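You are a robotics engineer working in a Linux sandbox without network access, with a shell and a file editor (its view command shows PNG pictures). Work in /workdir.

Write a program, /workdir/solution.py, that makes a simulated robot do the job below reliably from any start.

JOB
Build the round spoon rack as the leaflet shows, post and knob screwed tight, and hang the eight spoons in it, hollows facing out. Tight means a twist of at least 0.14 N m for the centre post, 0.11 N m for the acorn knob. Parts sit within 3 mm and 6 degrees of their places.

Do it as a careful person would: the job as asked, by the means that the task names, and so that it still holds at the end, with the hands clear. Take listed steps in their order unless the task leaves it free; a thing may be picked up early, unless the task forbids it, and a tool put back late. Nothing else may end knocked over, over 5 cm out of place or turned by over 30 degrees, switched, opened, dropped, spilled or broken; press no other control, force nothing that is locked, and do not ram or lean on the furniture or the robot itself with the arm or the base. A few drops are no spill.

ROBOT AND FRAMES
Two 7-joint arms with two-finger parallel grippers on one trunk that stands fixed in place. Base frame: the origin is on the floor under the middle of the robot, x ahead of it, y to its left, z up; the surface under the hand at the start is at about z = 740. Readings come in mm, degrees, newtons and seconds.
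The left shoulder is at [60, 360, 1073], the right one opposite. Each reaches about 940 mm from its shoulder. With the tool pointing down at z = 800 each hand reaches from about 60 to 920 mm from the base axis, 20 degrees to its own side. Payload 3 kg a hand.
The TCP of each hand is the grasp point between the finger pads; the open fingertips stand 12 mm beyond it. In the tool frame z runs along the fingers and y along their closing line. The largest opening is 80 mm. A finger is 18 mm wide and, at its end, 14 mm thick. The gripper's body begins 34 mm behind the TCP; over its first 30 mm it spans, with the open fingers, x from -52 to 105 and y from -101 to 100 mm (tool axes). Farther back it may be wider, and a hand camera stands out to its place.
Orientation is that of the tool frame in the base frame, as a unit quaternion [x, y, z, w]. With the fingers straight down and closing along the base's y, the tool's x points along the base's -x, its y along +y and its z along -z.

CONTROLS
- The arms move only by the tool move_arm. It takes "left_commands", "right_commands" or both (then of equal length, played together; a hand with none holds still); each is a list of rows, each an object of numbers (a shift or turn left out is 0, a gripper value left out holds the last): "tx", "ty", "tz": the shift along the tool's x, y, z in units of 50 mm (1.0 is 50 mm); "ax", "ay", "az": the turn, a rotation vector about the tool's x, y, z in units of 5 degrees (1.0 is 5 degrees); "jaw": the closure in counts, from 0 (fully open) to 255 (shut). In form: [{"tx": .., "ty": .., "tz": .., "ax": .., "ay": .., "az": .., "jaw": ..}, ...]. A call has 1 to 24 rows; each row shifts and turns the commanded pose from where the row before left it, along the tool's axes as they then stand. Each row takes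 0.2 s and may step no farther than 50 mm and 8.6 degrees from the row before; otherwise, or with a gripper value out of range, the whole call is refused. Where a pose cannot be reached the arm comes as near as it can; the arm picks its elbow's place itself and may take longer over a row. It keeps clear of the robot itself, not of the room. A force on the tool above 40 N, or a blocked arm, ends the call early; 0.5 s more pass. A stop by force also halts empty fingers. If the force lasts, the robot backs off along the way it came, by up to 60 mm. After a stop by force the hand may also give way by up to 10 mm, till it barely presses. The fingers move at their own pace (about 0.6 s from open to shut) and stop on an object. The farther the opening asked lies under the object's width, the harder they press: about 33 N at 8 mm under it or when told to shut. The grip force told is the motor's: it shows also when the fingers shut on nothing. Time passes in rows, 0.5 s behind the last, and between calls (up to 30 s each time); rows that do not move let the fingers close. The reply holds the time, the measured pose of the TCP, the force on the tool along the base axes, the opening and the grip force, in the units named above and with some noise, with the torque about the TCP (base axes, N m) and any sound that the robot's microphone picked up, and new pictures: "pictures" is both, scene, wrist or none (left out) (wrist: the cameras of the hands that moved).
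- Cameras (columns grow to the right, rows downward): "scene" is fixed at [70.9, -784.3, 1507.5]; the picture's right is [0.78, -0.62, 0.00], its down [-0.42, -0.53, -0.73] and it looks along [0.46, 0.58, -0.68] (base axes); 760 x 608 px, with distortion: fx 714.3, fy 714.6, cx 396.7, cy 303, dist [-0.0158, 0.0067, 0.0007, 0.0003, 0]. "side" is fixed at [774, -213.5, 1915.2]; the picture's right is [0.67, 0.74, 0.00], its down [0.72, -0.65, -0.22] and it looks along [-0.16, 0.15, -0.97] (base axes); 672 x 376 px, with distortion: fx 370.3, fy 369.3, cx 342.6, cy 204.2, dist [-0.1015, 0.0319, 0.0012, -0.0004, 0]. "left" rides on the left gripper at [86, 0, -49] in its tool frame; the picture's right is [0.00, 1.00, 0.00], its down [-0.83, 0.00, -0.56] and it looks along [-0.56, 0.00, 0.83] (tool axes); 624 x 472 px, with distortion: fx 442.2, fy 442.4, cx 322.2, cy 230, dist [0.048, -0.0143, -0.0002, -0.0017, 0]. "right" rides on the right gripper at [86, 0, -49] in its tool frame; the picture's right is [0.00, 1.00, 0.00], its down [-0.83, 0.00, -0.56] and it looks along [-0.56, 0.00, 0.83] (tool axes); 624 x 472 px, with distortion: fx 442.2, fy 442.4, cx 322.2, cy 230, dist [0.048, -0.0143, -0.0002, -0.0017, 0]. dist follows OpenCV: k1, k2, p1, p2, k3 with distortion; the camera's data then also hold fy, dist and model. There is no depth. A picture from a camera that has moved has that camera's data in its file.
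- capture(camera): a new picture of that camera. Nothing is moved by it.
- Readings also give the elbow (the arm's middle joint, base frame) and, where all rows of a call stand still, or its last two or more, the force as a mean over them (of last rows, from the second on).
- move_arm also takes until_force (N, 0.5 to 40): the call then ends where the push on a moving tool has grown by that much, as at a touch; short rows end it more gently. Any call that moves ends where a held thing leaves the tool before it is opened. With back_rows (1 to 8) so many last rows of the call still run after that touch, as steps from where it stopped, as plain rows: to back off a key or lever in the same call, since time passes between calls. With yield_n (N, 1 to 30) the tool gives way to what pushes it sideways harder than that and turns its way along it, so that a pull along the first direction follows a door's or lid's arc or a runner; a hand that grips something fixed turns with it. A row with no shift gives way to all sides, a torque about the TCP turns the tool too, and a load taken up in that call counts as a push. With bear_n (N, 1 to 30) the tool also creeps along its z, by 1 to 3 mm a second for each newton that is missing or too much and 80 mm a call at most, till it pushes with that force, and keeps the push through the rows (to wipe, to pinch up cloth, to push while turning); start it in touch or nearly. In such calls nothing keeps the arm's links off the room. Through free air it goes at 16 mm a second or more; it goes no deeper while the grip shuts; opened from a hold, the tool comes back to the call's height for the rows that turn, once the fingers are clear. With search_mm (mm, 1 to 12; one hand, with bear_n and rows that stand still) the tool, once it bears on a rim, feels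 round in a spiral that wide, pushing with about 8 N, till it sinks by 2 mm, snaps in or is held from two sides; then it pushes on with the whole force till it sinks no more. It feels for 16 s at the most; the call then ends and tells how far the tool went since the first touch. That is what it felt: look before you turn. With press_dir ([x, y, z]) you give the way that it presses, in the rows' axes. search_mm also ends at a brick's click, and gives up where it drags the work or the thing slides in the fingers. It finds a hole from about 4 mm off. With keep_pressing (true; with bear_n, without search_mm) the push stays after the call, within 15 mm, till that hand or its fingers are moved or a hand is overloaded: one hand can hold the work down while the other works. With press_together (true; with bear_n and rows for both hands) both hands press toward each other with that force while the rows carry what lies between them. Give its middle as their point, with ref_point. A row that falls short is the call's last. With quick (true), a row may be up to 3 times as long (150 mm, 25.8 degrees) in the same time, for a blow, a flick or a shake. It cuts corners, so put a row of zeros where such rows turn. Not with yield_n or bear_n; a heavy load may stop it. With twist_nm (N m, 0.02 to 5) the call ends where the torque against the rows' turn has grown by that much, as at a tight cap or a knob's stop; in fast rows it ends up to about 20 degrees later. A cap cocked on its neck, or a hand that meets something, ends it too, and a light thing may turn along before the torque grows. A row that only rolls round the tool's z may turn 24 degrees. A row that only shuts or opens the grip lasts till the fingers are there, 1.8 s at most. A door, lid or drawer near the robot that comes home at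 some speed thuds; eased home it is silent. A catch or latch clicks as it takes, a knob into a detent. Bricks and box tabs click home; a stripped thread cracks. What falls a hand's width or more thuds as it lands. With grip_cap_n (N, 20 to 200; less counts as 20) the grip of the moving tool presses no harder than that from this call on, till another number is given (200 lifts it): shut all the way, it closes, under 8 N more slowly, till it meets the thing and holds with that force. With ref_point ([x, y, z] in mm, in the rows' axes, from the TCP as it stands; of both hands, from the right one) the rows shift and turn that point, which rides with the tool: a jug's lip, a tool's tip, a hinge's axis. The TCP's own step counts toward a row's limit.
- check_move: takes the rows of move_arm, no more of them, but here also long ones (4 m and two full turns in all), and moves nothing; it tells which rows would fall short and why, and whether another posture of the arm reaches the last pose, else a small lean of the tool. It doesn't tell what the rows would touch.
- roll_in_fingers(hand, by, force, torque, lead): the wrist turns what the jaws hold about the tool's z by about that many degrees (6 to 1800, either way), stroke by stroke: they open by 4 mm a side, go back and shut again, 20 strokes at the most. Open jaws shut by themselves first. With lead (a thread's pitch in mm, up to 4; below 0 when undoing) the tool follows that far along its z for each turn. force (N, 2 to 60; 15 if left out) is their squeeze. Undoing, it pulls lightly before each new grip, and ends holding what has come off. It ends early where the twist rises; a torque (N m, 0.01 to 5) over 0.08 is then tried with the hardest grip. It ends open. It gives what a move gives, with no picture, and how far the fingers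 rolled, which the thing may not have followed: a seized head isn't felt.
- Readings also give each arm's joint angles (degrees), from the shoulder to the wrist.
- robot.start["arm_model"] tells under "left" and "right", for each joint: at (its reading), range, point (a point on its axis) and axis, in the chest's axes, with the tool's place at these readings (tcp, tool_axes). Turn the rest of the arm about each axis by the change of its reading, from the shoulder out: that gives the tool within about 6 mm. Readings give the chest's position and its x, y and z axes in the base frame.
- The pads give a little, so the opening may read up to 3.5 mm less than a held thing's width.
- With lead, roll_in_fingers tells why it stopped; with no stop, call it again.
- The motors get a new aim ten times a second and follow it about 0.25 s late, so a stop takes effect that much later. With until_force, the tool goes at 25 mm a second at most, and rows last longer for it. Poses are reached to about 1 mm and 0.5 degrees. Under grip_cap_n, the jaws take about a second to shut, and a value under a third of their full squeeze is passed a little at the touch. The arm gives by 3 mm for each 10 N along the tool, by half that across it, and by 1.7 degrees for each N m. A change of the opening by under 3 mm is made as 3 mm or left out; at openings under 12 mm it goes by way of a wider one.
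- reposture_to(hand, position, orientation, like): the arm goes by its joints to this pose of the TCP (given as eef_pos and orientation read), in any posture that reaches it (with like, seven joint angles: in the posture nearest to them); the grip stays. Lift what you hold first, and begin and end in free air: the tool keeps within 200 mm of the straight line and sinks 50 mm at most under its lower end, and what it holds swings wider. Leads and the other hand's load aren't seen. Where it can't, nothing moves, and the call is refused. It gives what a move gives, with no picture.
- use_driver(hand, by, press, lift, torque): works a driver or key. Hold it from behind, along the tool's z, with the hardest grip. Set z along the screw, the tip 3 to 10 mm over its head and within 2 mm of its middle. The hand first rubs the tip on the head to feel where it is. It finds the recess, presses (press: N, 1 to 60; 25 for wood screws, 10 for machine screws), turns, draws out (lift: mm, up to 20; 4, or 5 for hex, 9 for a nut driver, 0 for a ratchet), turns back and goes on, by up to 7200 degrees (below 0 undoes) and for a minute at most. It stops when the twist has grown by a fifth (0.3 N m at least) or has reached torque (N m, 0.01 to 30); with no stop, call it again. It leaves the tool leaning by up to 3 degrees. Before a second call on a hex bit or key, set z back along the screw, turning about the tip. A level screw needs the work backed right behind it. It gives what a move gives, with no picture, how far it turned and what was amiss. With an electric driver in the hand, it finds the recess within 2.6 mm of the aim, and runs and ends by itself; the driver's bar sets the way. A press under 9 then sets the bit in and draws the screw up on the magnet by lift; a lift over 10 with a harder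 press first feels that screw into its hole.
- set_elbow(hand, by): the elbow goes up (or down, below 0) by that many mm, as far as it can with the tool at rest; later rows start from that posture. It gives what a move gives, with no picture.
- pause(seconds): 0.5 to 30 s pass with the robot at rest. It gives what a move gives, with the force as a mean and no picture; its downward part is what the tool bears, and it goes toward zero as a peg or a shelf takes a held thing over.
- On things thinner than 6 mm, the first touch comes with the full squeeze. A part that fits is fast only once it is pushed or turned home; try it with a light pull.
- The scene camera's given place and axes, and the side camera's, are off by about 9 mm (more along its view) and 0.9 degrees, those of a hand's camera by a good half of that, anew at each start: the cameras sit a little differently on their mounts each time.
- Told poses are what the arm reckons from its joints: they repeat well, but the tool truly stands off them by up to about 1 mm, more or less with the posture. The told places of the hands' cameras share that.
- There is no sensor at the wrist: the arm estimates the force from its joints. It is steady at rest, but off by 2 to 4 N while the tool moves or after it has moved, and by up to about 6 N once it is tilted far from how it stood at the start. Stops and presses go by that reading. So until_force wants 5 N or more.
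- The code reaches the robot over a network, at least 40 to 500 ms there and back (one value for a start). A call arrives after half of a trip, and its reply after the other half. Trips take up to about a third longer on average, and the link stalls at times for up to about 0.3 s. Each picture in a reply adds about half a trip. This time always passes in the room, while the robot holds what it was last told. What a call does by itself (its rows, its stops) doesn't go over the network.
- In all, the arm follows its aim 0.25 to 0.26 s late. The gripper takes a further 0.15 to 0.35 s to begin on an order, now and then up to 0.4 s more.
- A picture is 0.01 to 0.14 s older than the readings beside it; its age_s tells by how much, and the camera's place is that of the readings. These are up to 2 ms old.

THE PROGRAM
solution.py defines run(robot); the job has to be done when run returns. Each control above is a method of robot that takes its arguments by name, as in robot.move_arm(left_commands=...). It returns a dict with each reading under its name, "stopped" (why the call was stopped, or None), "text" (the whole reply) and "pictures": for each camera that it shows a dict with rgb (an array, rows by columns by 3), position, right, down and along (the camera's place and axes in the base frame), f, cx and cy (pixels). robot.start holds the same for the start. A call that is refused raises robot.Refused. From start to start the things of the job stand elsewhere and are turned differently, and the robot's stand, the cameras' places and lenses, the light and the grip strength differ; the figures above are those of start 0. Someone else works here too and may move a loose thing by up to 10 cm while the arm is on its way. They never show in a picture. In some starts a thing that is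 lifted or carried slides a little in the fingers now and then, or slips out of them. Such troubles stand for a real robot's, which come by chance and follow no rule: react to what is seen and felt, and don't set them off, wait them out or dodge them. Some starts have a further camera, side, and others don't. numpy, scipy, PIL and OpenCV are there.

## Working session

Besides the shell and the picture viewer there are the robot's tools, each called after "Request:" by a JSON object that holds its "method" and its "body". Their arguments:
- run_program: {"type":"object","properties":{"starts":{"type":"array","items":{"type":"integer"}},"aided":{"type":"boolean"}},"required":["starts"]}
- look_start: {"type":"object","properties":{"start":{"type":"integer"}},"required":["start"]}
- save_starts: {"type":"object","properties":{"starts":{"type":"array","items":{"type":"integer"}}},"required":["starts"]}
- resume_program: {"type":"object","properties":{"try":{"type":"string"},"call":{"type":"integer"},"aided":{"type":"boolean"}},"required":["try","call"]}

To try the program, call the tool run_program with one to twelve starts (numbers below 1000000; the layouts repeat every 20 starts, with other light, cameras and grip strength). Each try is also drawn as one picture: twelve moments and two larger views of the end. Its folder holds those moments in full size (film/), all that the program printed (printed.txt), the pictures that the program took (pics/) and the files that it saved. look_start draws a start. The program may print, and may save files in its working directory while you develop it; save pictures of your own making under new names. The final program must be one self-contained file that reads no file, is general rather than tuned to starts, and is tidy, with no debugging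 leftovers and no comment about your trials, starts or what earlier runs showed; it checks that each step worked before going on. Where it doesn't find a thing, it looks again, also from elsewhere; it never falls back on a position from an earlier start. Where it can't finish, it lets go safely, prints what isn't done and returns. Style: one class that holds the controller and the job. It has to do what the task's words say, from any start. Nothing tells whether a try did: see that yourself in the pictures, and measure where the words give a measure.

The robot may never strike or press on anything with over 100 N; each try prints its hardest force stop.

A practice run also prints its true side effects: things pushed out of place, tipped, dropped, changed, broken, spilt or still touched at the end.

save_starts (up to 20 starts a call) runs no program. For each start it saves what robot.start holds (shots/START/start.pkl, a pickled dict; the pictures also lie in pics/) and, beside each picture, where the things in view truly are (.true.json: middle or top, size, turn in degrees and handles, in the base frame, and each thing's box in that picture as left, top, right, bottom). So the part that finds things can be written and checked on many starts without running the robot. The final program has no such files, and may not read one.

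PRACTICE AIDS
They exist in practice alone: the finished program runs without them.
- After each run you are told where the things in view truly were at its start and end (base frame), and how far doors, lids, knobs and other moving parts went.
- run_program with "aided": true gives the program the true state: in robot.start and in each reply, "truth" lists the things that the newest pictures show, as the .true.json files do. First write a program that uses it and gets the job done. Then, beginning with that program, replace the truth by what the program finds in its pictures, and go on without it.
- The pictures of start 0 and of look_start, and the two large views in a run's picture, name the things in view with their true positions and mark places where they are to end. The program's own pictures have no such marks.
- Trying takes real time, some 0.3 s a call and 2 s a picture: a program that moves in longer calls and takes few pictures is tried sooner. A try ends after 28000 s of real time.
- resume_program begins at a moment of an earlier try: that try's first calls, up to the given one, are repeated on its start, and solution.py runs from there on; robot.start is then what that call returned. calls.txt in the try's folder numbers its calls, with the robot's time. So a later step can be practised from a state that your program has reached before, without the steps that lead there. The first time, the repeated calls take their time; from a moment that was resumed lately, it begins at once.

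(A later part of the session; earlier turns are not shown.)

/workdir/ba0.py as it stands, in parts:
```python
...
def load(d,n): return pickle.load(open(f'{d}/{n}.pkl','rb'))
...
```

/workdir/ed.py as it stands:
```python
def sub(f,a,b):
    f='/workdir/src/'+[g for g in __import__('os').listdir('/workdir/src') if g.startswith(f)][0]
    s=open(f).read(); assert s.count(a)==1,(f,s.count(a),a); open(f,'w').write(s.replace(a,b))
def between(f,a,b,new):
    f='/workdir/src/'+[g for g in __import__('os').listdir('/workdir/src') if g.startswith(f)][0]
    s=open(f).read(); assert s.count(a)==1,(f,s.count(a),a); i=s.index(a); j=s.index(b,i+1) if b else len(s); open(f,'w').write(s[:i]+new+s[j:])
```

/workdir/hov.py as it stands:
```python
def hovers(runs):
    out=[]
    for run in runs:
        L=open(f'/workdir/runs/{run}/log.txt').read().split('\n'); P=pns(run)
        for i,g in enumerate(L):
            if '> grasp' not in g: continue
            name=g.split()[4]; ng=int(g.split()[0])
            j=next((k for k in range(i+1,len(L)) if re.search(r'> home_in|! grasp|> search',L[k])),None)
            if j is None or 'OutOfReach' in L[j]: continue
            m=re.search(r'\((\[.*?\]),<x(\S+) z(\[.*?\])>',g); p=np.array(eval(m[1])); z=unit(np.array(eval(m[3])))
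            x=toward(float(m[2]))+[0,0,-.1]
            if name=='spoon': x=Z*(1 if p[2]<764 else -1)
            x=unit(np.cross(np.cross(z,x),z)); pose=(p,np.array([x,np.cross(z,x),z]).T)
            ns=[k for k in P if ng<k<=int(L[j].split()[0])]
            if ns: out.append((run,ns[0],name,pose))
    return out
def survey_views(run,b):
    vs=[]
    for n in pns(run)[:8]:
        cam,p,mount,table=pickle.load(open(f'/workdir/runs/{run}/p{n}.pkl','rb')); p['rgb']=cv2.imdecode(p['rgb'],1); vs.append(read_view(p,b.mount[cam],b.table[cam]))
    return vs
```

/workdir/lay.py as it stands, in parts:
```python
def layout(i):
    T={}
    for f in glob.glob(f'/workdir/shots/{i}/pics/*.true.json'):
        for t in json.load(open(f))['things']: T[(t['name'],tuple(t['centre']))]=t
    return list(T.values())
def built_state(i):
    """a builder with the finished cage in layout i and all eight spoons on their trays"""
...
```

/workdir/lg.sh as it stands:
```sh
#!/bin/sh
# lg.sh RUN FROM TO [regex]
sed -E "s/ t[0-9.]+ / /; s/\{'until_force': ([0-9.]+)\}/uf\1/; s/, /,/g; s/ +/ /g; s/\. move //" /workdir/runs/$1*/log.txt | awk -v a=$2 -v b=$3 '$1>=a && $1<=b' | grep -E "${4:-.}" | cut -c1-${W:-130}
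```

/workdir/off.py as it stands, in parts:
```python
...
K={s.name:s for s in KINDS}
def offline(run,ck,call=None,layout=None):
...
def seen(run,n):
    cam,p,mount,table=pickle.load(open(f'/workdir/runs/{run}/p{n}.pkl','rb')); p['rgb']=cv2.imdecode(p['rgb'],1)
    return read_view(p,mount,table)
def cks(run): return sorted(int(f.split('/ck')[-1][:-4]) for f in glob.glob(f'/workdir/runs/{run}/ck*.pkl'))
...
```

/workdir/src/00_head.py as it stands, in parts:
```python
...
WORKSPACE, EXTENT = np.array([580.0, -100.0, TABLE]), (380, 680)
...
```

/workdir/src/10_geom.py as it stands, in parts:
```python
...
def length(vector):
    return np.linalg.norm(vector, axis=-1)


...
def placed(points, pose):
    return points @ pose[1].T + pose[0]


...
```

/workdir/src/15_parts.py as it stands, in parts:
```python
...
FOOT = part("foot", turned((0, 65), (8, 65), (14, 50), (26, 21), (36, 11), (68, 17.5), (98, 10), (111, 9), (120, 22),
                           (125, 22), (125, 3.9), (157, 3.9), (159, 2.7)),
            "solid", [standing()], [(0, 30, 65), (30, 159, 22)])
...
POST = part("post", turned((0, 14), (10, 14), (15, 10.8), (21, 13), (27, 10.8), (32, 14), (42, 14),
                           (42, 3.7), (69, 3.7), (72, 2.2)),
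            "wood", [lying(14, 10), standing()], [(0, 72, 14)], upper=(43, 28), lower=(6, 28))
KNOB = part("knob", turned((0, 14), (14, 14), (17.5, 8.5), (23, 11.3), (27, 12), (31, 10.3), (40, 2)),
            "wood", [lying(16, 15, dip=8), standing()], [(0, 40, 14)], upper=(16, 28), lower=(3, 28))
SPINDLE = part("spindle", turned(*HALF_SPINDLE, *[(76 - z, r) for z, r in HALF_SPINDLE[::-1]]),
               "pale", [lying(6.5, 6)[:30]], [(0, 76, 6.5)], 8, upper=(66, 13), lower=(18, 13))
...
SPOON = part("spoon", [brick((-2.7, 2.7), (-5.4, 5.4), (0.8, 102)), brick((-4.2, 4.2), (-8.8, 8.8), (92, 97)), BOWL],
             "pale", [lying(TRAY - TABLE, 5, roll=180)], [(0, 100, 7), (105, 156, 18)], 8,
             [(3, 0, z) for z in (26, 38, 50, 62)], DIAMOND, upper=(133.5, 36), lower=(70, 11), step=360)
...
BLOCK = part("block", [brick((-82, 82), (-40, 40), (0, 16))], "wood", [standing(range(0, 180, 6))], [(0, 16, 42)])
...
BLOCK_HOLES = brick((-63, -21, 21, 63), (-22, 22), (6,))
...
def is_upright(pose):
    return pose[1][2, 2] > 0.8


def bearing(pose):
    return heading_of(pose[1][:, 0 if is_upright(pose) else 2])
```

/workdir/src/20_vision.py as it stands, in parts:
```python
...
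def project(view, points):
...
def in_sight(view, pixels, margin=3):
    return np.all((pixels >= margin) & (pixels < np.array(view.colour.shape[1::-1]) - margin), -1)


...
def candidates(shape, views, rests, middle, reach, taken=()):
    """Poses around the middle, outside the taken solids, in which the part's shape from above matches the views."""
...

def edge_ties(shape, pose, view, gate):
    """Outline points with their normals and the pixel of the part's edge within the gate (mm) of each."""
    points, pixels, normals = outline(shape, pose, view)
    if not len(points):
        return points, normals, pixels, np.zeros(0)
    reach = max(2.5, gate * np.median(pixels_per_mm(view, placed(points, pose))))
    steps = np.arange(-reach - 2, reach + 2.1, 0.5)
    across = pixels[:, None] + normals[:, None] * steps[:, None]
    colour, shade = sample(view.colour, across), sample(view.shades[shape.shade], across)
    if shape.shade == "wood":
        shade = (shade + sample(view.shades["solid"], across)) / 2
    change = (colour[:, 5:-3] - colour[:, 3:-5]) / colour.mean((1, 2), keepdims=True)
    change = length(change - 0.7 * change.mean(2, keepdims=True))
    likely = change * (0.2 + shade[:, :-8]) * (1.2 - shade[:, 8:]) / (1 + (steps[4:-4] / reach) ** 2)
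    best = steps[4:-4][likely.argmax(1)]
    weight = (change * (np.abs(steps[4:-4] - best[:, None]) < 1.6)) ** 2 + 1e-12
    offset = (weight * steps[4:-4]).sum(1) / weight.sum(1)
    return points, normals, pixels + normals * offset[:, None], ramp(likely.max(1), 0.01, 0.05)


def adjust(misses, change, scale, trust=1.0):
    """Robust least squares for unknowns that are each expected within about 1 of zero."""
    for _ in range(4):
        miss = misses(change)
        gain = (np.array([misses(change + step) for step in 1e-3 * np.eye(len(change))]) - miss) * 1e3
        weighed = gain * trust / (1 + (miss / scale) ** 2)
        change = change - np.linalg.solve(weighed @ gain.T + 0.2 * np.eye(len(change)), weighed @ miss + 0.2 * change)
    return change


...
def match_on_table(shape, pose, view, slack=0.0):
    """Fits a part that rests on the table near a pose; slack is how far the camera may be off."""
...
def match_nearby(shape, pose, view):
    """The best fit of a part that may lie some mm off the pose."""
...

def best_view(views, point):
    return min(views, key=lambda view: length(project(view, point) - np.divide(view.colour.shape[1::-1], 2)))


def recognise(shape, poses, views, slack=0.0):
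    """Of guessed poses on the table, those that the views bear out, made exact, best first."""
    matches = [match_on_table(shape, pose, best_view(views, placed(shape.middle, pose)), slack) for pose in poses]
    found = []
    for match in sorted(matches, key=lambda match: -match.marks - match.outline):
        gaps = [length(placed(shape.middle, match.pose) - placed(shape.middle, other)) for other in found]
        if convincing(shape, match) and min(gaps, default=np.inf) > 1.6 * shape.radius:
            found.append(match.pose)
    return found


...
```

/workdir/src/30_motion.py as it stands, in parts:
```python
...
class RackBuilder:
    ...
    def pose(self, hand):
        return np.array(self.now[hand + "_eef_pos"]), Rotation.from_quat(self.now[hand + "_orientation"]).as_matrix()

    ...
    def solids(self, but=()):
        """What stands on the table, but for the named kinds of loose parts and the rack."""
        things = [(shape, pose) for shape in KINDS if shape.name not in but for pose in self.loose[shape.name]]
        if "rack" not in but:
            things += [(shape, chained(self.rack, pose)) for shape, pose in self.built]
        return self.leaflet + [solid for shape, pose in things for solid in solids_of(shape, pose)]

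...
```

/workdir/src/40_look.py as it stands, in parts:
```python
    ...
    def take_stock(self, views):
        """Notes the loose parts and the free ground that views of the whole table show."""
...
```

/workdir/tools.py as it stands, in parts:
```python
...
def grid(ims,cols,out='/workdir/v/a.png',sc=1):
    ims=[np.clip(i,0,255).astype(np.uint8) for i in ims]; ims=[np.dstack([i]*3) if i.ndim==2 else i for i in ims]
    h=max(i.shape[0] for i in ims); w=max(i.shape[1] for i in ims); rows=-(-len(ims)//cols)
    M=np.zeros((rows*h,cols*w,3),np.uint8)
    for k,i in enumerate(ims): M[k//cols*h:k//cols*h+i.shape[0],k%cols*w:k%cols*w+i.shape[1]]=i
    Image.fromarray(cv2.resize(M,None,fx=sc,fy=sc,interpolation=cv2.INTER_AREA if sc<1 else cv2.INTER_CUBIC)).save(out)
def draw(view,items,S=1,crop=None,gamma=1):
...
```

View /workdir/v/a.png

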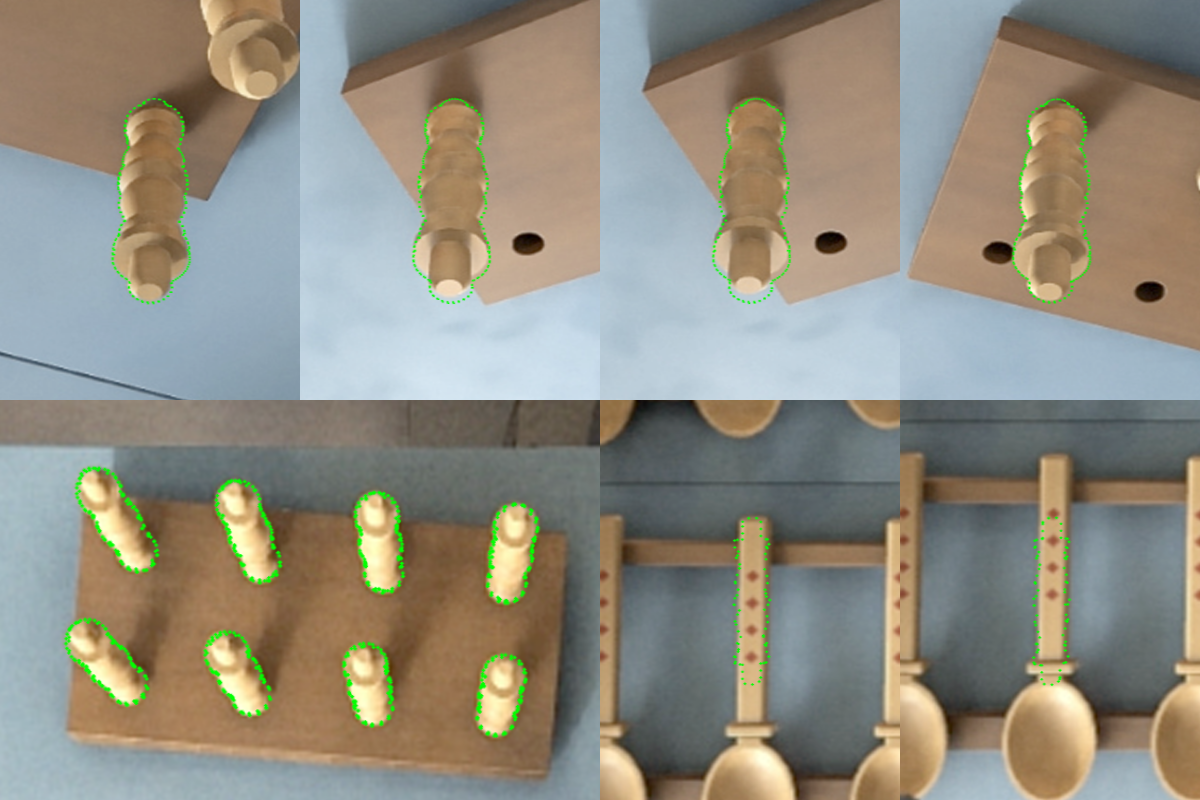

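```bash
cd /workdir && cat > t.py <<'E'
exec(open('tools.py').read()); exec(open('off.py').read()); exec(open('hov.py').read())
run='038_start57'; b=offline(run,44); vs=survey_views(run,b)
print([np.round(p[0]).tolist() for p in b.loose['spoon']])
taken=b.solids(but=('spindle',))
c=candidates(SPINDLE,vs,SPINDLE.rests[0],WORKSPACE,EXTENT,taken); print([(np.round(placed(SPINDLE.middle,p)).tolist(),round(float(bearing(p)))) for p in c])
print(SPINDLE.middle)
E
python3 t.py; W=150 ./lg.sh 038_start57 40 46
```

```text
[[252.0, 246.0, 758.0], [257.0, 188.0, 758.0], [248.0, 304.0, 758.0], [259.0, 132.0, 758.0], [547.0, 147.0, 758.0], [447.0, 146.0, 758.0], [446.0, 87.0, 758.0], [449.0, 259.0, 758.0]]
[([560.0, 206.0, 746.0], 6), ([516.0, 204.0, 746.0], 0), ([542.0, 204.0, 746.0], 6), ([664.0, 40.0, 746.0], 6), ([488.0, 202.0, 746.0], 0), ([578.0, 206.0, 746.0], 0), ([686.0, 42.0, 746.0], 6)]
[-0. -0. 38.]
 41 . repo l [304.2,205.9,890.4] F[1.5,-0.5,0.5] Tz-0.11 w80.1 q[27,-16,11,164,-10,48,-25] 
 43 . repo l [334.2,217.9,847.5] F[1.4,-1.5,-0.7] Tz-0.16 w80.1 q[18,1,4,155,14,51,12] 
 44 < calibrate spoon = {mount=[-0.07,-3.97,2.23,-0.36,0.63,-0.67] met=60 share=1.00}
 44 > take_stock (view3,view5,view7,view9,view13,view15,view17,view19)
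 44 < attempt = True
 44 wall 316 cpu 46 {'reposture_to': 49,'capture': 17}
 44 > attempt mount_wheel
 44 > mount_wheel
 44 > make_room
 44 > upend knob
 44 > fetch knob
 44 > pick knob
 44 > grasp left knob ([274.5,-74.9,756.0],<x132.7 z[38.5,-41.7,-8.0]>) ((0.00,<x132.7 z[0.0,0.0,-57.3]>),(2.40,<x132.7 z[8.7,8.1,-56.0]>),(2.40,<x132
 45 l [334.7,217.5,848.5] F[1.5,-1.7,-0.4] Tz-0.18 w45.8 q[18,1,4,155,14,51,12] 
 46 . repo l [277.4,-76.5,843.4] F[0.6,-1.7,-0.7] Tz-0.04 w45.8 q[18,22,41,135,-1,36,11] 
```

```bash
cd /workdir && cat lay.py; ls shots/17 shots/17/pics | head -30; ls runs | tr '\n' ' '; nproc
```

```text
def layout(i):
    T={}
    for f in glob.glob(f'/workdir/shots/{i}/pics/*.true.json'):
        for t in json.load(open(f))['things']: T[(t['name'],tuple(t['centre']))]=t
    return list(T.values())
def built_state(i):
    """a builder with the finished cage in layout i and all eight spoons on their trays"""
    b=offline('034_start0',816,layout=i); T=layout(i)
    for k in b.loose: b.loose[k]=[]
    foot=[t for t in T if 'foot' in t['name']][0]; b.rack=(np.r_[foot['centre'][:2],865.],np.eye(3)); b.leaflet=[]
    sp=[t for t in T if t['name'].endswith(' spoon')]
    for yaw in {t['yaw'] for t in sp}:
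      for far in (0,1):
        x0=min(t['centre'][0] for t in sp)
        g=[t for t in sp if t['yaw']==yaw and (t['centre'][0]>x0+110)==far]
        if not g: continue
        first=np.array(max(g,key=lambda t:t['centre'][1])['centre']); ax=turn(Z,yaw+90)@SPOON.rests[0][0][1]
        for k in range(4): b.loose['spoon'].append((np.r_[(first+58*k*toward(yaw)-78*ax[:,2])[:2],TRAY],ax))
    for h in HANDS: setq(b,h,[-20,-42,-13,144,-9,77,-28],22)
    return b
shots/17:
pics
start.pkl

shots/17/pics:
000_left.json
000_left.png
000_left.true.json
000_right.json
000_right.png
000_right.true.json
000_scene.json
000_scene.png
000_scene.true.json
000_side.json
000_side.png
000_side.true.json
002_start0 003_start0 004_start0 005_start0 006_start0 007_start0 008_start0 009_start0 010_start0 011_start0 012_start0 013_start0 014_start0 015_start0 016_start0 017_start0 018_start100 018_start101 019_start100 019_start101 019_start102 019_start103 019_start104 019_start105 019_start106 019_start107 019_start108 019_start109 020_start0 021_start0 022_start0 023_start100 023_start102 023_start107 024_start0 025_start0 026_start0 027_start0 028_start0 029_start0 030_start0 031_start0 032_start0 033_start0 034_start0 035_start21 035_start22 035_start23 035_start24 035_start25 035_start26 036_start41 036_start42 036_start43 036_start44 036_start45 036_start46 036_start47 036_start48 036_start49 036_start50 036_start51 036_start52 037_start51 038_start53 038_start54 038_start55 038_start56 038_start57 038_start58 038_start59 038_start61 038_start62 038_start66 038_start67 038_start69 039_start54 040_start54 041_start54 042_start54 043_start54 2
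```

```bash
cd /workdir && cat > bench.py <<'E'
exec(open('tools.py').read()); exec(open('off.py').read()); exec(open('hov.py').read()); exec(open('lay.py').read())
RUNS=sorted(os.path.basename(d) for d in glob.glob('runs/03[568]_*'))
def truth(run):
    i=int(run.split('start')[1])%20; T=layout(i)
    return built_state(i).loose['spoon'],[np.r_[t['centre'][:2],746] for t in T if 'spindle' in t['name']]
def stock(run):
    b=offline(run,cks(run)[1]); vs=survey_views(run,b); b.take_stock(vs); return b,vs
E
cat > t.py <<'E'
exec(open('bench.py').read())
for run in RUNS:
    b=offline(run,cks(run)[1]); sp,sd=truth(run)
    bad=[np.round(p[0]).tolist() for p in b.loose['spoon'] if min(length(placed(SPOON.middle,p)-placed(SPOON.middle,q)) for q in sp)>9]
    bad2=[np.round(p[0]).tolist() for p in b.loose['spindle'] if not is_upright(p)]
    print(run,len(sp),{k:len(v) for k,v in b.loose.items() if len(v)!=K[k].count},bad,bad2)
run='038_start57'; b=offline(run,44); vs=survey_views(run,b)
c=candidates(SPOON,vs,SPOON.rests[0],WORKSPACE,EXTENT,[])
for p in c:
    v=best_view(vs,placed(SPOON.middle,p)); m=match_on_table(SPOON,p,v); print(np.round(p[0]),round(float(bearing(p))),round(m.outline,2),m.marks,np.round(m.pose[0]))
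v=best_view(vs,np.array([570,200,750])); Image.fromarray(draw(v,[(SPOON,p) for p in b.loose['spoon']],2,20,.7)).save('v/a.png')
E
python3 t.py
```

```text
035_start21 8 {} [[470.0, 144.0, 765.0]] []
035_start22 8 {} [] []
035_start23 8 {} [[432.0, 197.0, 769.0], [439.0, 135.0, 769.0], [423.0, 252.0, 768.0], [413.0, 307.0, 766.0]] []
035_start24 8 {'spindle': 7} [] []
035_start25 8 {} [] []
035_start26 8 {} [] []
036_start41 8 {} [] []
036_start42 8 {} [[267.0, 241.0, 769.0], [279.0, 298.0, 770.0], [290.0, 355.0, 770.0], [508.0, 147.0, 765.0], [506.0, 262.0, 770.0], [508.0, 204.0, 769.0], [253.0, 184.0, 770.0], [504.0, 320.0, 769.0]] []
036_start43 8 {} [[432.0, 198.0, 770.0], [440.0, 132.0, 770.0], [423.0, 253.0, 769.0]] []
036_start44 8 {} [] []
036_start45 8 {} [] []
036_start46 8 {} [] []
036_start47 8 {'knob': 0} [] []
036_start48 8 {} [] []
036_start49 8 {} [] []
036_start50 8 {} [] []
036_start51 8 {} [] []
036_start52 8 {} [] []
038_start53 8 {} [] []
038_start54 8 {} [] []
038_start55 8 {'spoon': 7} [[619.0, 231.0, 759.0]] []
038_start56 8 {} [] []
038_start57 8 {} [[547.0, 147.0, 758.0]] [[450.0, 199.0, 746.0], [479.0, 199.0, 746.0]]
038_start58 8 {} [] []
038_start59 8 {} [] []
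038_start61 8 {} [] []
038_start62 8 {} [] []
038_start66 8 {} [] []
038_start67 8 {} [] []
038_start69 8 {} [] []
[259. 131. 758.] 5 0.94 4 [259. 132. 758.]
[446. 146. 758.] 0 0.93 0 [447. 146. 758.]
[255. 189. 758.] 5 0.96 4 [257. 188. 758.]
[249. 303. 758.] 5 0.95 4 [248. 304. 758.]
[448. 260. 758.] 0 0.89 0 [449. 259. 758.]
[448. 204. 758.] 0 0.82 0 [449. 201. 758.]
[253. 245. 758.] 5 0.96 4 [252. 246. 758.]
[446.  88. 758.] 0 0.91 0 [446.  88. 758.]
[ 346. -172.  758.] -100 0.21 0 [ 343. -169.  758.]
[ 332. -328.  758.] 90 0.24 0 [ 331. -324.  758.]
[ 337. -369.  758.] 95 0.14 0 [ 334. -369.  758.]
[410. 192. 758.] 180 0.2 0 [407. 189. 758.]
[ 401. -323.  758.] 175 0.18 0 [ 405. -323.  758.]
[414. 136. 758.] 180 0.23 0 [413. 133. 758.]
```

View /workdir/v/a.png

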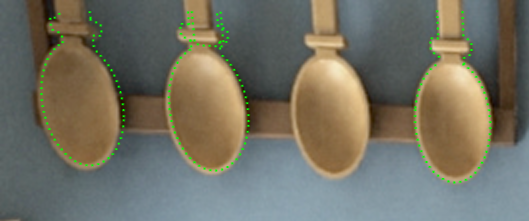

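```bash
cd /workdir && cat > t.py <<'E'
exec(open('bench.py').read())
from collections import defaultdict
S=defaultdict(list); H=hovers(RUNS); pickle.dump(H,open('hov.pkl','wb'))
for run,n,name,pose in H:
    if name in('wheel','crown'): continue
    v=seen(run,n); m=match_nearby(K[name],pose,v); S[name,bool(is_upright(pose))].append((round(float(m.outline),2),run[-2:],n))
for k,v in S.items(): v.sort(); print(k,len(v),v[:9],'median',v[len(v)//2][0])
E
time python3 t.py
```

```text
('post', False) 32 [(0.0, '56', 94), (0.61, '42', 88), (0.89, '24', 53), (0.9, '46', 99), (0.91, '61', 99), (0.91, '67', 87), (0.92, '21', 49), (0.92, '54', 99), (0.92, '57', 110)] median 0.93
('knob', False) 36 [(0.0, '43', 59), (0.61, '42', 53), (0.66, '42', 47), (0.71, '61', 66), (0.73, '53', 54), (0.75, '46', 67), (0.75, '49', 50), (0.77, '45', 50), (0.78, '41', 66)] median 0.87
('spoon', False) 131 [(0.61, '57', 840), (0.88, '57', 929), (0.9, '48', 871), (0.91, '43', 982), (0.91, '48', 910), (0.91, '48', 1132), (0.91, '48', 1170), (0.91, '51', 792), (0.91, '51', 901)] median 0.93
('post', True) 26 [(0.88, '54', 270), (0.89, '48', 156), (0.89, '57', 186), (0.89, '61', 192), (0.9, '41', 200), (0.91, '52', 160), (0.91, '56', 179), (0.91, '62', 140), (0.91, '67', 163)] median 0.93
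('spindle', True) 131 [(0.3, '59', 364), (0.33, '59', 393), (0.35, '59', 399), (0.42, '59', 333), (0.44, '59', 327), (0.5, '59', 370), (0.52, '54', 499), (0.54, '69', 370), (0.56, '59', 231)] median 0.8
('knob', True) 15 [(0.73, '61', 613), (0.74, '59', 535), (0.74, '67', 520), (0.75, '50', 605), (0.75, '50', 611), (0.75, '66', 605), (0.75, '69', 638), (0.76, '44', 573), (0.76, '57', 678)] median 0.76
('spindle', False) 7 [(0.67, '57', 285), (0.67, '57', 292), (0.86, '69', 465), (0.87, '50', 499), (0.92, '69', 522), (0.94, '69', 488), (0.97, '69', 506)] median 0.87
real	1m15.479s
user	1m14.926s
sys	0m0.696s
```

```bash
cd /workdir && W=170 ./lg.sh 038_start57 835 850 '> grasp|close_on|pick' ; cat > t.py <<'E'
exec(open('bench.py').read())
H=pickle.load(open('hov.pkl','rb')); ims=[]
for run,n,name,pose in H:
    if run[-2:]=='57' and n==840:
        v=seen(run,n); m=match_nearby(K[name],pose,v); print(m.pose,m.marks); ims.append(draw(v,[(SPOON,m.pose)],1,None,.7))
ims.append(draw(seen('038_start57',851),[],1,None,.7))
grid(ims,2)
E
python3 t.py
```

```text
 836 > grasp left spoon ([546.7,146.7,757.5],<x-29.0 z[-57.3,0.1,0.0]>) ((0.00,<x-0.1 z[0.0,0.0,-57.3]>),(2.40,<x-0.1 z[-0.0,-11.9,-56.0]>),(2.40,<x-0.1 z[0.0,11.9,-56.0]
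 844 > close_on left spoon ([535.4,145.7,757.5],<x-29.2 z[-57.3,0.3,0.0]>) 70 11 1.50
 847 < pick = True
(array([535.42, 145.67, 757.5 ]), array([[ 0.  ,  0.01, -1.  ],
       [-0.  ,  1.  ,  0.01],
       [ 1.  ,  0.  ,  0.  ]])) 4
```

View /workdir/v/a.png

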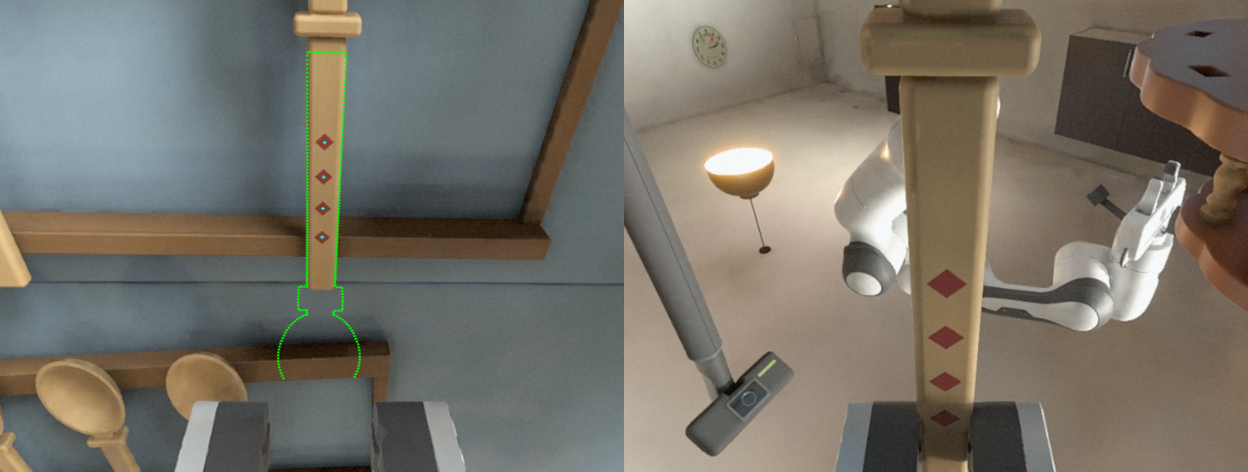

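```bash
cd /workdir && python3 - <<'E'
exec(open('ed.py').read())
sub('20','''def best_view(views, point):
    return min(views, key=lambda view: length(project(view, point) - np.divide(view.colour.shape[1::-1], 2)))
''','''def best_view(views, points):
    """The view that has all the points nearest to its middle."""
    return min(views, key=lambda view: np.abs(2 * project(view, points) / view.colour.shape[1::-1] - 1).max())
''')
sub('20','best_view(views, placed(shape.middle, pose))','best_view(views, placed(np.outer((0, shape.height), Z), pose))')
E
cat > t.py <<'E'
exec(open('bench.py').read())
def scores(shape,poses,vs):
    ms=[match_on_table(shape,p,best_view(vs,placed(np.outer((0,shape.height),Z),p))) for p in poses]
    return ms
for run in RUNS[int(sys.argv[1])::2]:
    b=offline(run,cks(run)[1]); vs=survey_views(run,b); b.take_stock(vs); sp,sd=truth(run); out=run[-2:]
    for shape in (FOOT,BLOCK,SPOON,POST,KNOB,SPINDLE):
        taken=b.solids(but=(shape.name,'spindle')) if shape is not SPINDLE else b.solids(but=('spindle',))
        if shape is SPOON: taken=b.solids(but=('spoon','spindle','post','knob'))
        poses=[p for r in shape.rests for p in candidates(shape,vs,r,WORKSPACE,EXTENT,taken)]
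        ms=scores(shape,poses,vs)
        if shape is SPOON: T=sp
        elif shape is SPINDLE: T=[]
        else: T=b.loose[shape.name]
        good=[min([length(placed(shape.middle,m.pose)-placed(shape.middle,q)) for q in T]+[99])<12 for m in ms]
        tr=[m.outline for m,g in zip(ms,good) if g]; fa=[m.outline for m,g in zip(ms,good) if not g]
        if shape is SPINDLE:
            tr=[m.outline for m in scores(shape,[(h,np.eye(3)) for h in placed(BLOCK_HOLES,b.loose['block'][0])],vs)]
        out+=f' |{shape.name[:4]} {len(tr)} {(min if shape.count>1 else max)(tr+[0]*(not tr)):.2f} {max(fa+[0]):.2f}'
    print(out,flush=True)
E
(python3 t.py 0 > o0.txt & python3 t.py 1 > o1.txt; wait); sort o0.txt o1.txt
```

```text
21 |foot 1 0.98 0.25 |bloc 1 0.80 0.30 |spoo 8 0.91 0.49 |post 1 0.81 0.56 |knob 2 0.90 0.37 |spin 8 0.68 0.00
22 |foot 1 0.92 0.17 |bloc 1 0.85 0.32 |spoo 8 0.93 0.44 |post 1 0.91 0.58 |knob 2 0.70 0.40 |spin 8 0.56 0.26
23 |foot 1 0.98 0.24 |bloc 1 0.90 0.40 |spoo 8 0.00 0.38 |post 1 0.95 0.43 |knob 2 0.78 0.47 |spin 8 0.70 0.66
24 |foot 1 0.92 0.14 |bloc 1 0.97 0.31 |spoo 8 0.93 0.35 |post 1 0.91 0.37 |knob 2 0.81 0.51 |spin 8 0.45 0.00
25 |foot 1 0.98 0.16 |bloc 1 0.87 0.31 |spoo 8 0.88 0.53 |post 1 0.80 0.41 |knob 2 0.82 0.55 |spin 8 0.71 0.00
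26 |foot 1 0.98 0.17 |bloc 1 0.78 0.30 |spoo 7 0.77 0.73 |post 1 0.90 0.42 |knob 2 0.85 0.56 |spin 8 0.92 0.00
41 |foot 1 0.98 0.25 |bloc 1 0.81 0.33 |spoo 8 0.92 0.46 |post 1 0.88 0.55 |knob 2 0.89 0.39 |spin 8 0.76 0.00
42 |foot 0 0.00 0.43 |bloc 1 0.76 0.34 |spoo 8 0.75 0.40 |post 2 0.93 0.37 |knob 2 0.72 0.38 |spin 8 0.84 0.00
43 |foot 1 0.98 0.13 |bloc 1 0.83 0.38 |spoo 8 0.90 0.36 |post 1 0.92 0.45 |knob 2 0.72 0.39 |spin 8 0.52 0.00
44 |foot 1 0.98 0.15 |bloc 1 0.97 0.30 |spoo 8 0.94 0.37 |post 1 0.90 0.39 |knob 2 0.88 0.48 |spin 8 0.84 0.00
45 |foot 1 0.98 0.13 |bloc 1 0.91 0.32 |spoo 8 0.91 0.35 |post 2 0.83 0.39 |knob 2 0.83 0.51 |spin 8 0.63 0.00
46 |foot 1 0.98 0.20 |bloc 1 0.91 0.31 |spoo 8 0.86 0.48 |post 1 0.84 0.45 |knob 2 0.67 0.59 |spin 8 0.92 0.00
47 |foot 1 0.97 0.12 |bloc 1 0.94 0.52 |spoo 8 0.94 0.34 |post 1 0.89 0.57 |knob 2 0.85 0.56 |spin 8 0.86 0.42
48 |foot 1 0.98 0.14 |bloc 1 0.89 0.30 |spoo 8 0.92 0.37 |post 1 0.93 0.40 |knob 2 0.73 0.51 |spin 8 0.82 0.00
49 |foot 1 0.98 0.15 |bloc 1 0.92 0.32 |spoo 8 0.92 0.49 |post 1 0.76 0.44 |knob 2 0.69 0.40 |spin 8 0.78 0.00
50 |foot 1 0.98 0.19 |bloc 1 0.91 0.30 |spoo 8 0.91 0.39 |post 1 0.78 0.38 |knob 2 0.70 0.40 |spin 8 0.77 0.00
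51 |foot 1 0.93 0.21 |bloc 1 0.81 0.38 |spoo 8 0.48 0.44 |post 1 0.92 0.41 |knob 2 0.69 0.42 |spin 8 0.65 0.00
52 |foot 1 0.98 0.16 |bloc 1 0.95 0.37 |spoo 8 0.88 0.45 |post 1 0.91 0.40 |knob 2 0.82 0.50 |spin 8 0.82 0.28
53 |foot 1 0.98 0.14 |bloc 1 0.94 0.57 |spoo 8 0.89 0.38 |post 1 0.90 0.50 |knob 2 0.73 0.56 |spin 8 0.90 0.31
54 |foot 1 0.97 0.12 |bloc 1 0.83 0.39 |spoo 8 0.83 0.36 |post 1 0.93 0.41 |knob 2 0.79 0.38 |spin 8 0.70 0.00
55 |foot 1 0.98 0.14 |bloc 1 0.91 0.30 |spoo 8 0.50 0.35 |post 0 0.00 0.38 |knob 2 0.88 0.50 |spin 8 0.72 0.00
56 |foot 1 0.98 0.17 |bloc 1 0.84 0.33 |spoo 8 0.84 0.38 |post 1 0.91 0.39 |knob 2 0.73 0.38 |spin 8 0.86 0.00
57 |foot 1 0.94 0.19 |bloc 1 0.83 0.52 |spoo 8 0.60 0.28 |post 1 0.87 0.42 |knob 2 0.89 0.41 |spin 8 0.39 0.36
58 |foot 1 0.98 0.17 |bloc 1 0.90 0.58 |spoo 8 0.89 0.35 |post 1 0.92 0.45 |knob 2 0.70 0.56 |spin 8 0.70 0.00
59 |foot 1 0.98 0.17 |bloc 1 0.88 0.35 |spoo 8 0.89 0.34 |post 2 0.88 0.47 |knob 2 0.72 0.40 |spin 8 0.48 0.00
61 |foot 1 0.98 0.24 |bloc 1 0.86 0.28 |spoo 8 0.90 0.47 |post 1 0.82 0.57 |knob 2 0.85 0.38 |spin 8 0.55 0.00
62 |foot 1 0.98 0.16 |bloc 1 0.76 0.33 |spoo 8 0.94 0.45 |post 2 0.92 0.56 |knob 2 0.71 0.39 |spin 8 0.79 0.00
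66 |foot 1 0.97 0.18 |bloc 1 0.93 0.28 |spoo 7 0.81 0.83 |post 1 0.93 0.39 |knob 2 0.85 0.54 |spin 8 0.80 0.00
67 |foot 1 0.98 0.13 |bloc 1 0.97 0.48 |spoo 8 0.93 0.34 |post 1 0.87 0.50 |knob 2 0.86 0.60 |spin 8 0.79 0.24
69 |foot 1 0.98 0.14 |bloc 1 0.92 0.33 |spoo 8 0.92 0.45 |post 1 0.89 0.41 |knob 2 0.70 0.35 |spin 8 0.88 0.00
```

```bash
cd /workdir && cat > t.py <<'E'
exec(open('bench.py').read())
ims=[]
for s,shape in ((23,SPOON),(51,SPOON),(55,SPOON),(57,SPOON),(66,SPOON),(42,FOOT),(55,POST)):
    run=[r for r in RUNS if r.endswith(str(s))][0]
    b=offline(run,cks(run)[1]); vs=survey_views(run,b); old=b.loose[shape.name]; sp,sd=truth(run)
    if shape is SPOON:
        poses=candidates(shape,vs,shape.rests[0],WORKSPACE,EXTENT,[])[:8]
    else: poses=old
    R=[]
    for p in poses:
        ends=placed(np.outer((0,shape.height),Z),p)
        order=sorted(vs,key=lambda v:np.abs(2*project(v,ends)/v.colour.shape[1::-1]-1).max())[:2]
        ms=[match_on_table(shape,p,v) for v in order]; R.append((ms[0].outline,p,order,ms))
    o,p,order,ms=min(R,key=lambda r:r[0])
    print(s,shape.name,np.round(p[0]),round(float(bearing(p))),[(round(m.outline,2),int(m.marks),np.round(m.pose[0]).tolist()) for m in ms])
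    im=draw(order[0],[(shape,ms[0].pose)],1,None,.7); ims.append(cv2.resize(im,None,fx=.6,fy=.6,interpolation=cv2.INTER_AREA))
grid(ims,3)
E
python3 t.py
```

```text
23 spoon [438. 136. 758.] 10 [(np.float64(0.0), 0, [438.0, 136.0, 758.0]), (np.float64(0.91), 4, [439.0, 138.0, 758.0])]
51 spoon [400. 324. 758.] 0 [(np.float64(0.48), 3, [398.0, 324.0, 758.0]), (np.float64(0.93), 4, [401.0, 324.0, 758.0])]
55 spoon [358. 242. 758.] 0 [(np.float64(0.5), 3, [366.0, 248.0, 743.0]), (np.float64(0.96), 4, [358.0, 243.0, 758.0])]
57 spoon [448. 204. 758.] 0 [(np.float64(0.6), 4, [449.0, 204.0, 758.0]), (np.float64(0.93), 4, [447.0, 206.0, 758.0])]
66 spoon [380. 162. 758.] 0 [(np.float64(0.81), 4, [389.0, 155.0, 743.0]), (np.float64(0.93), 4, [381.0, 162.0, 758.0])]
42 foot [483. -97. 740.] 0 [(np.float64(0.4), 0, [485.0, -103.0, 740.0]), (np.float64(0.98), 0, [483.0, -97.0, 740.0])]
55 post [ 417. -169.  754.] -14 [(np.float64(0.27), 0, [414.0, -171.0, 754.0]), (np.float64(0.91), 0, [417.0, -169.0, 754.0])]
```

View /workdir/v/a.png

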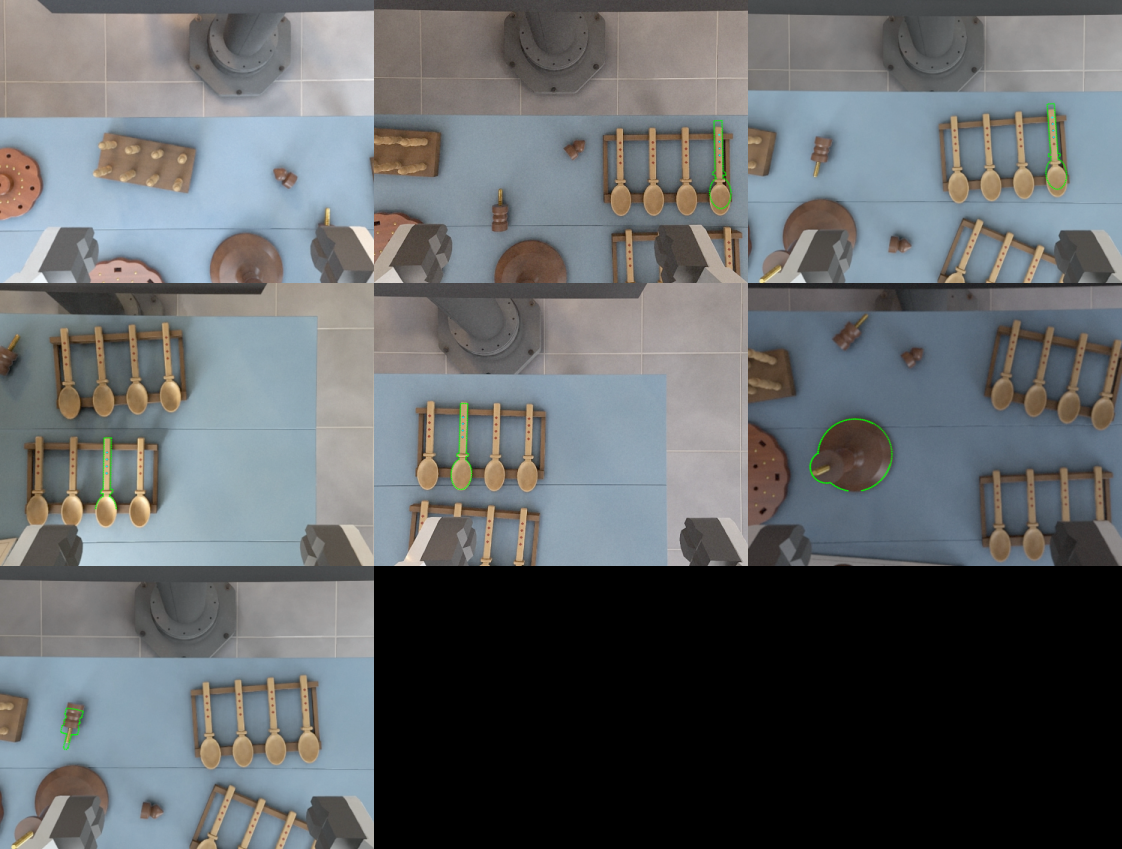

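```bash
cd /workdir && cat > t.py <<'E'
exec(open('bench.py').read())
H=[h for h in pickle.load(open('hov.pkl','rb')) if h[2]=='spindle' and is_upright(h[3])]
src=open('src/20_vision.py').read(); src=src[src.index('def edge_ties'):src.index('def adjust')]
cases=[]; prev={}
for run,n,name,pose in H:
    v=seen(run,n); pose=(pose[0],np.eye(3))
    empt=[p for p in prev.get(run,[]) if length(p[0]-pose[0])>10 and in_sight(v,project(v,p[0]+np.outer((0,76),Z)),10).all()][-1:]
    cases.append((v,pose,empt,run[-2:],n)); prev.setdefault(run,[]).append(pose)
sv=[]
for run in RUNS[1::3]+['038_start57','038_start59','035_start24']:
    b=offline(run,cks(run)[1]); vs=survey_views(run,b)
    sv+=[(best_view(vs,h+np.outer((0,76),Z)),(h,np.eye(3))) for h in placed(BLOCK_HOLES,b.loose['block'][0])]
for name,a,c in [('old','',''),('o1.6','(1.2 - shade[:, 8:])','(1.6 - shade[:, 8:])'),('o2','(1.2 - shade[:, 8:])','(2 - shade[:, 8:])'),('lum','0.7 * change.mean','0.4 * change.mean')][int(sys.argv[1])::2]:
    exec(src.replace(a,c) if a else src)
    t=sorted((round(float(match_on_table(SPINDLE,p,v).outline),2),s) for v,p,e,s,n in cases)
    f=sorted(round(float(match_nearby(SPINDLE,q,v).outline),2) for v,p,e,s,n in cases[::2] for q in e)
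    u=sorted(round(float(match_on_table(SPINDLE,p,v).outline),2) for v,p in sv)
    print(name,'true',[x[0] for x in t[:8]],t[len(t)//2][0],'empty',len(f),f[-6:],'survey',u[:6],flush=True)
E
(python3 t.py 0 > o0.txt & python3 t.py 1 > o1.txt; wait); cat o0.txt o1.txt
```

```text
old true [0.3, 0.33, 0.35, 0.42, 0.44, 0.5, 0.52, 0.54] 0.8 empty 48 [0.15, 0.15, 0.15, 0.16, 0.16, 0.19] survey [0.39, 0.39, 0.44, 0.46, 0.47, 0.47]
o2 true [0.53, 0.56, 0.56, 0.57, 0.59, 0.63, 0.64, 0.64] 0.87 empty 48 [0.18, 0.18, 0.18, 0.19, 0.19, 0.2] survey [0.72, 0.72, 0.73, 0.73, 0.74, 0.74]
o1.6 true [0.44, 0.47, 0.49, 0.51, 0.52, 0.54, 0.61, 0.61] 0.84 empty 48 [0.17, 0.17, 0.17, 0.18, 0.2, 0.23] survey [0.65, 0.67, 0.69, 0.69, 0.69, 0.7]
lum true [0.45, 0.48, 0.5, 0.51, 0.52, 0.55, 0.61, 0.61] 0.83 empty 48 [0.16, 0.17, 0.17, 0.17, 0.18, 0.2] survey [0.58, 0.58, 0.61, 0.63, 0.63, 0.65]
```

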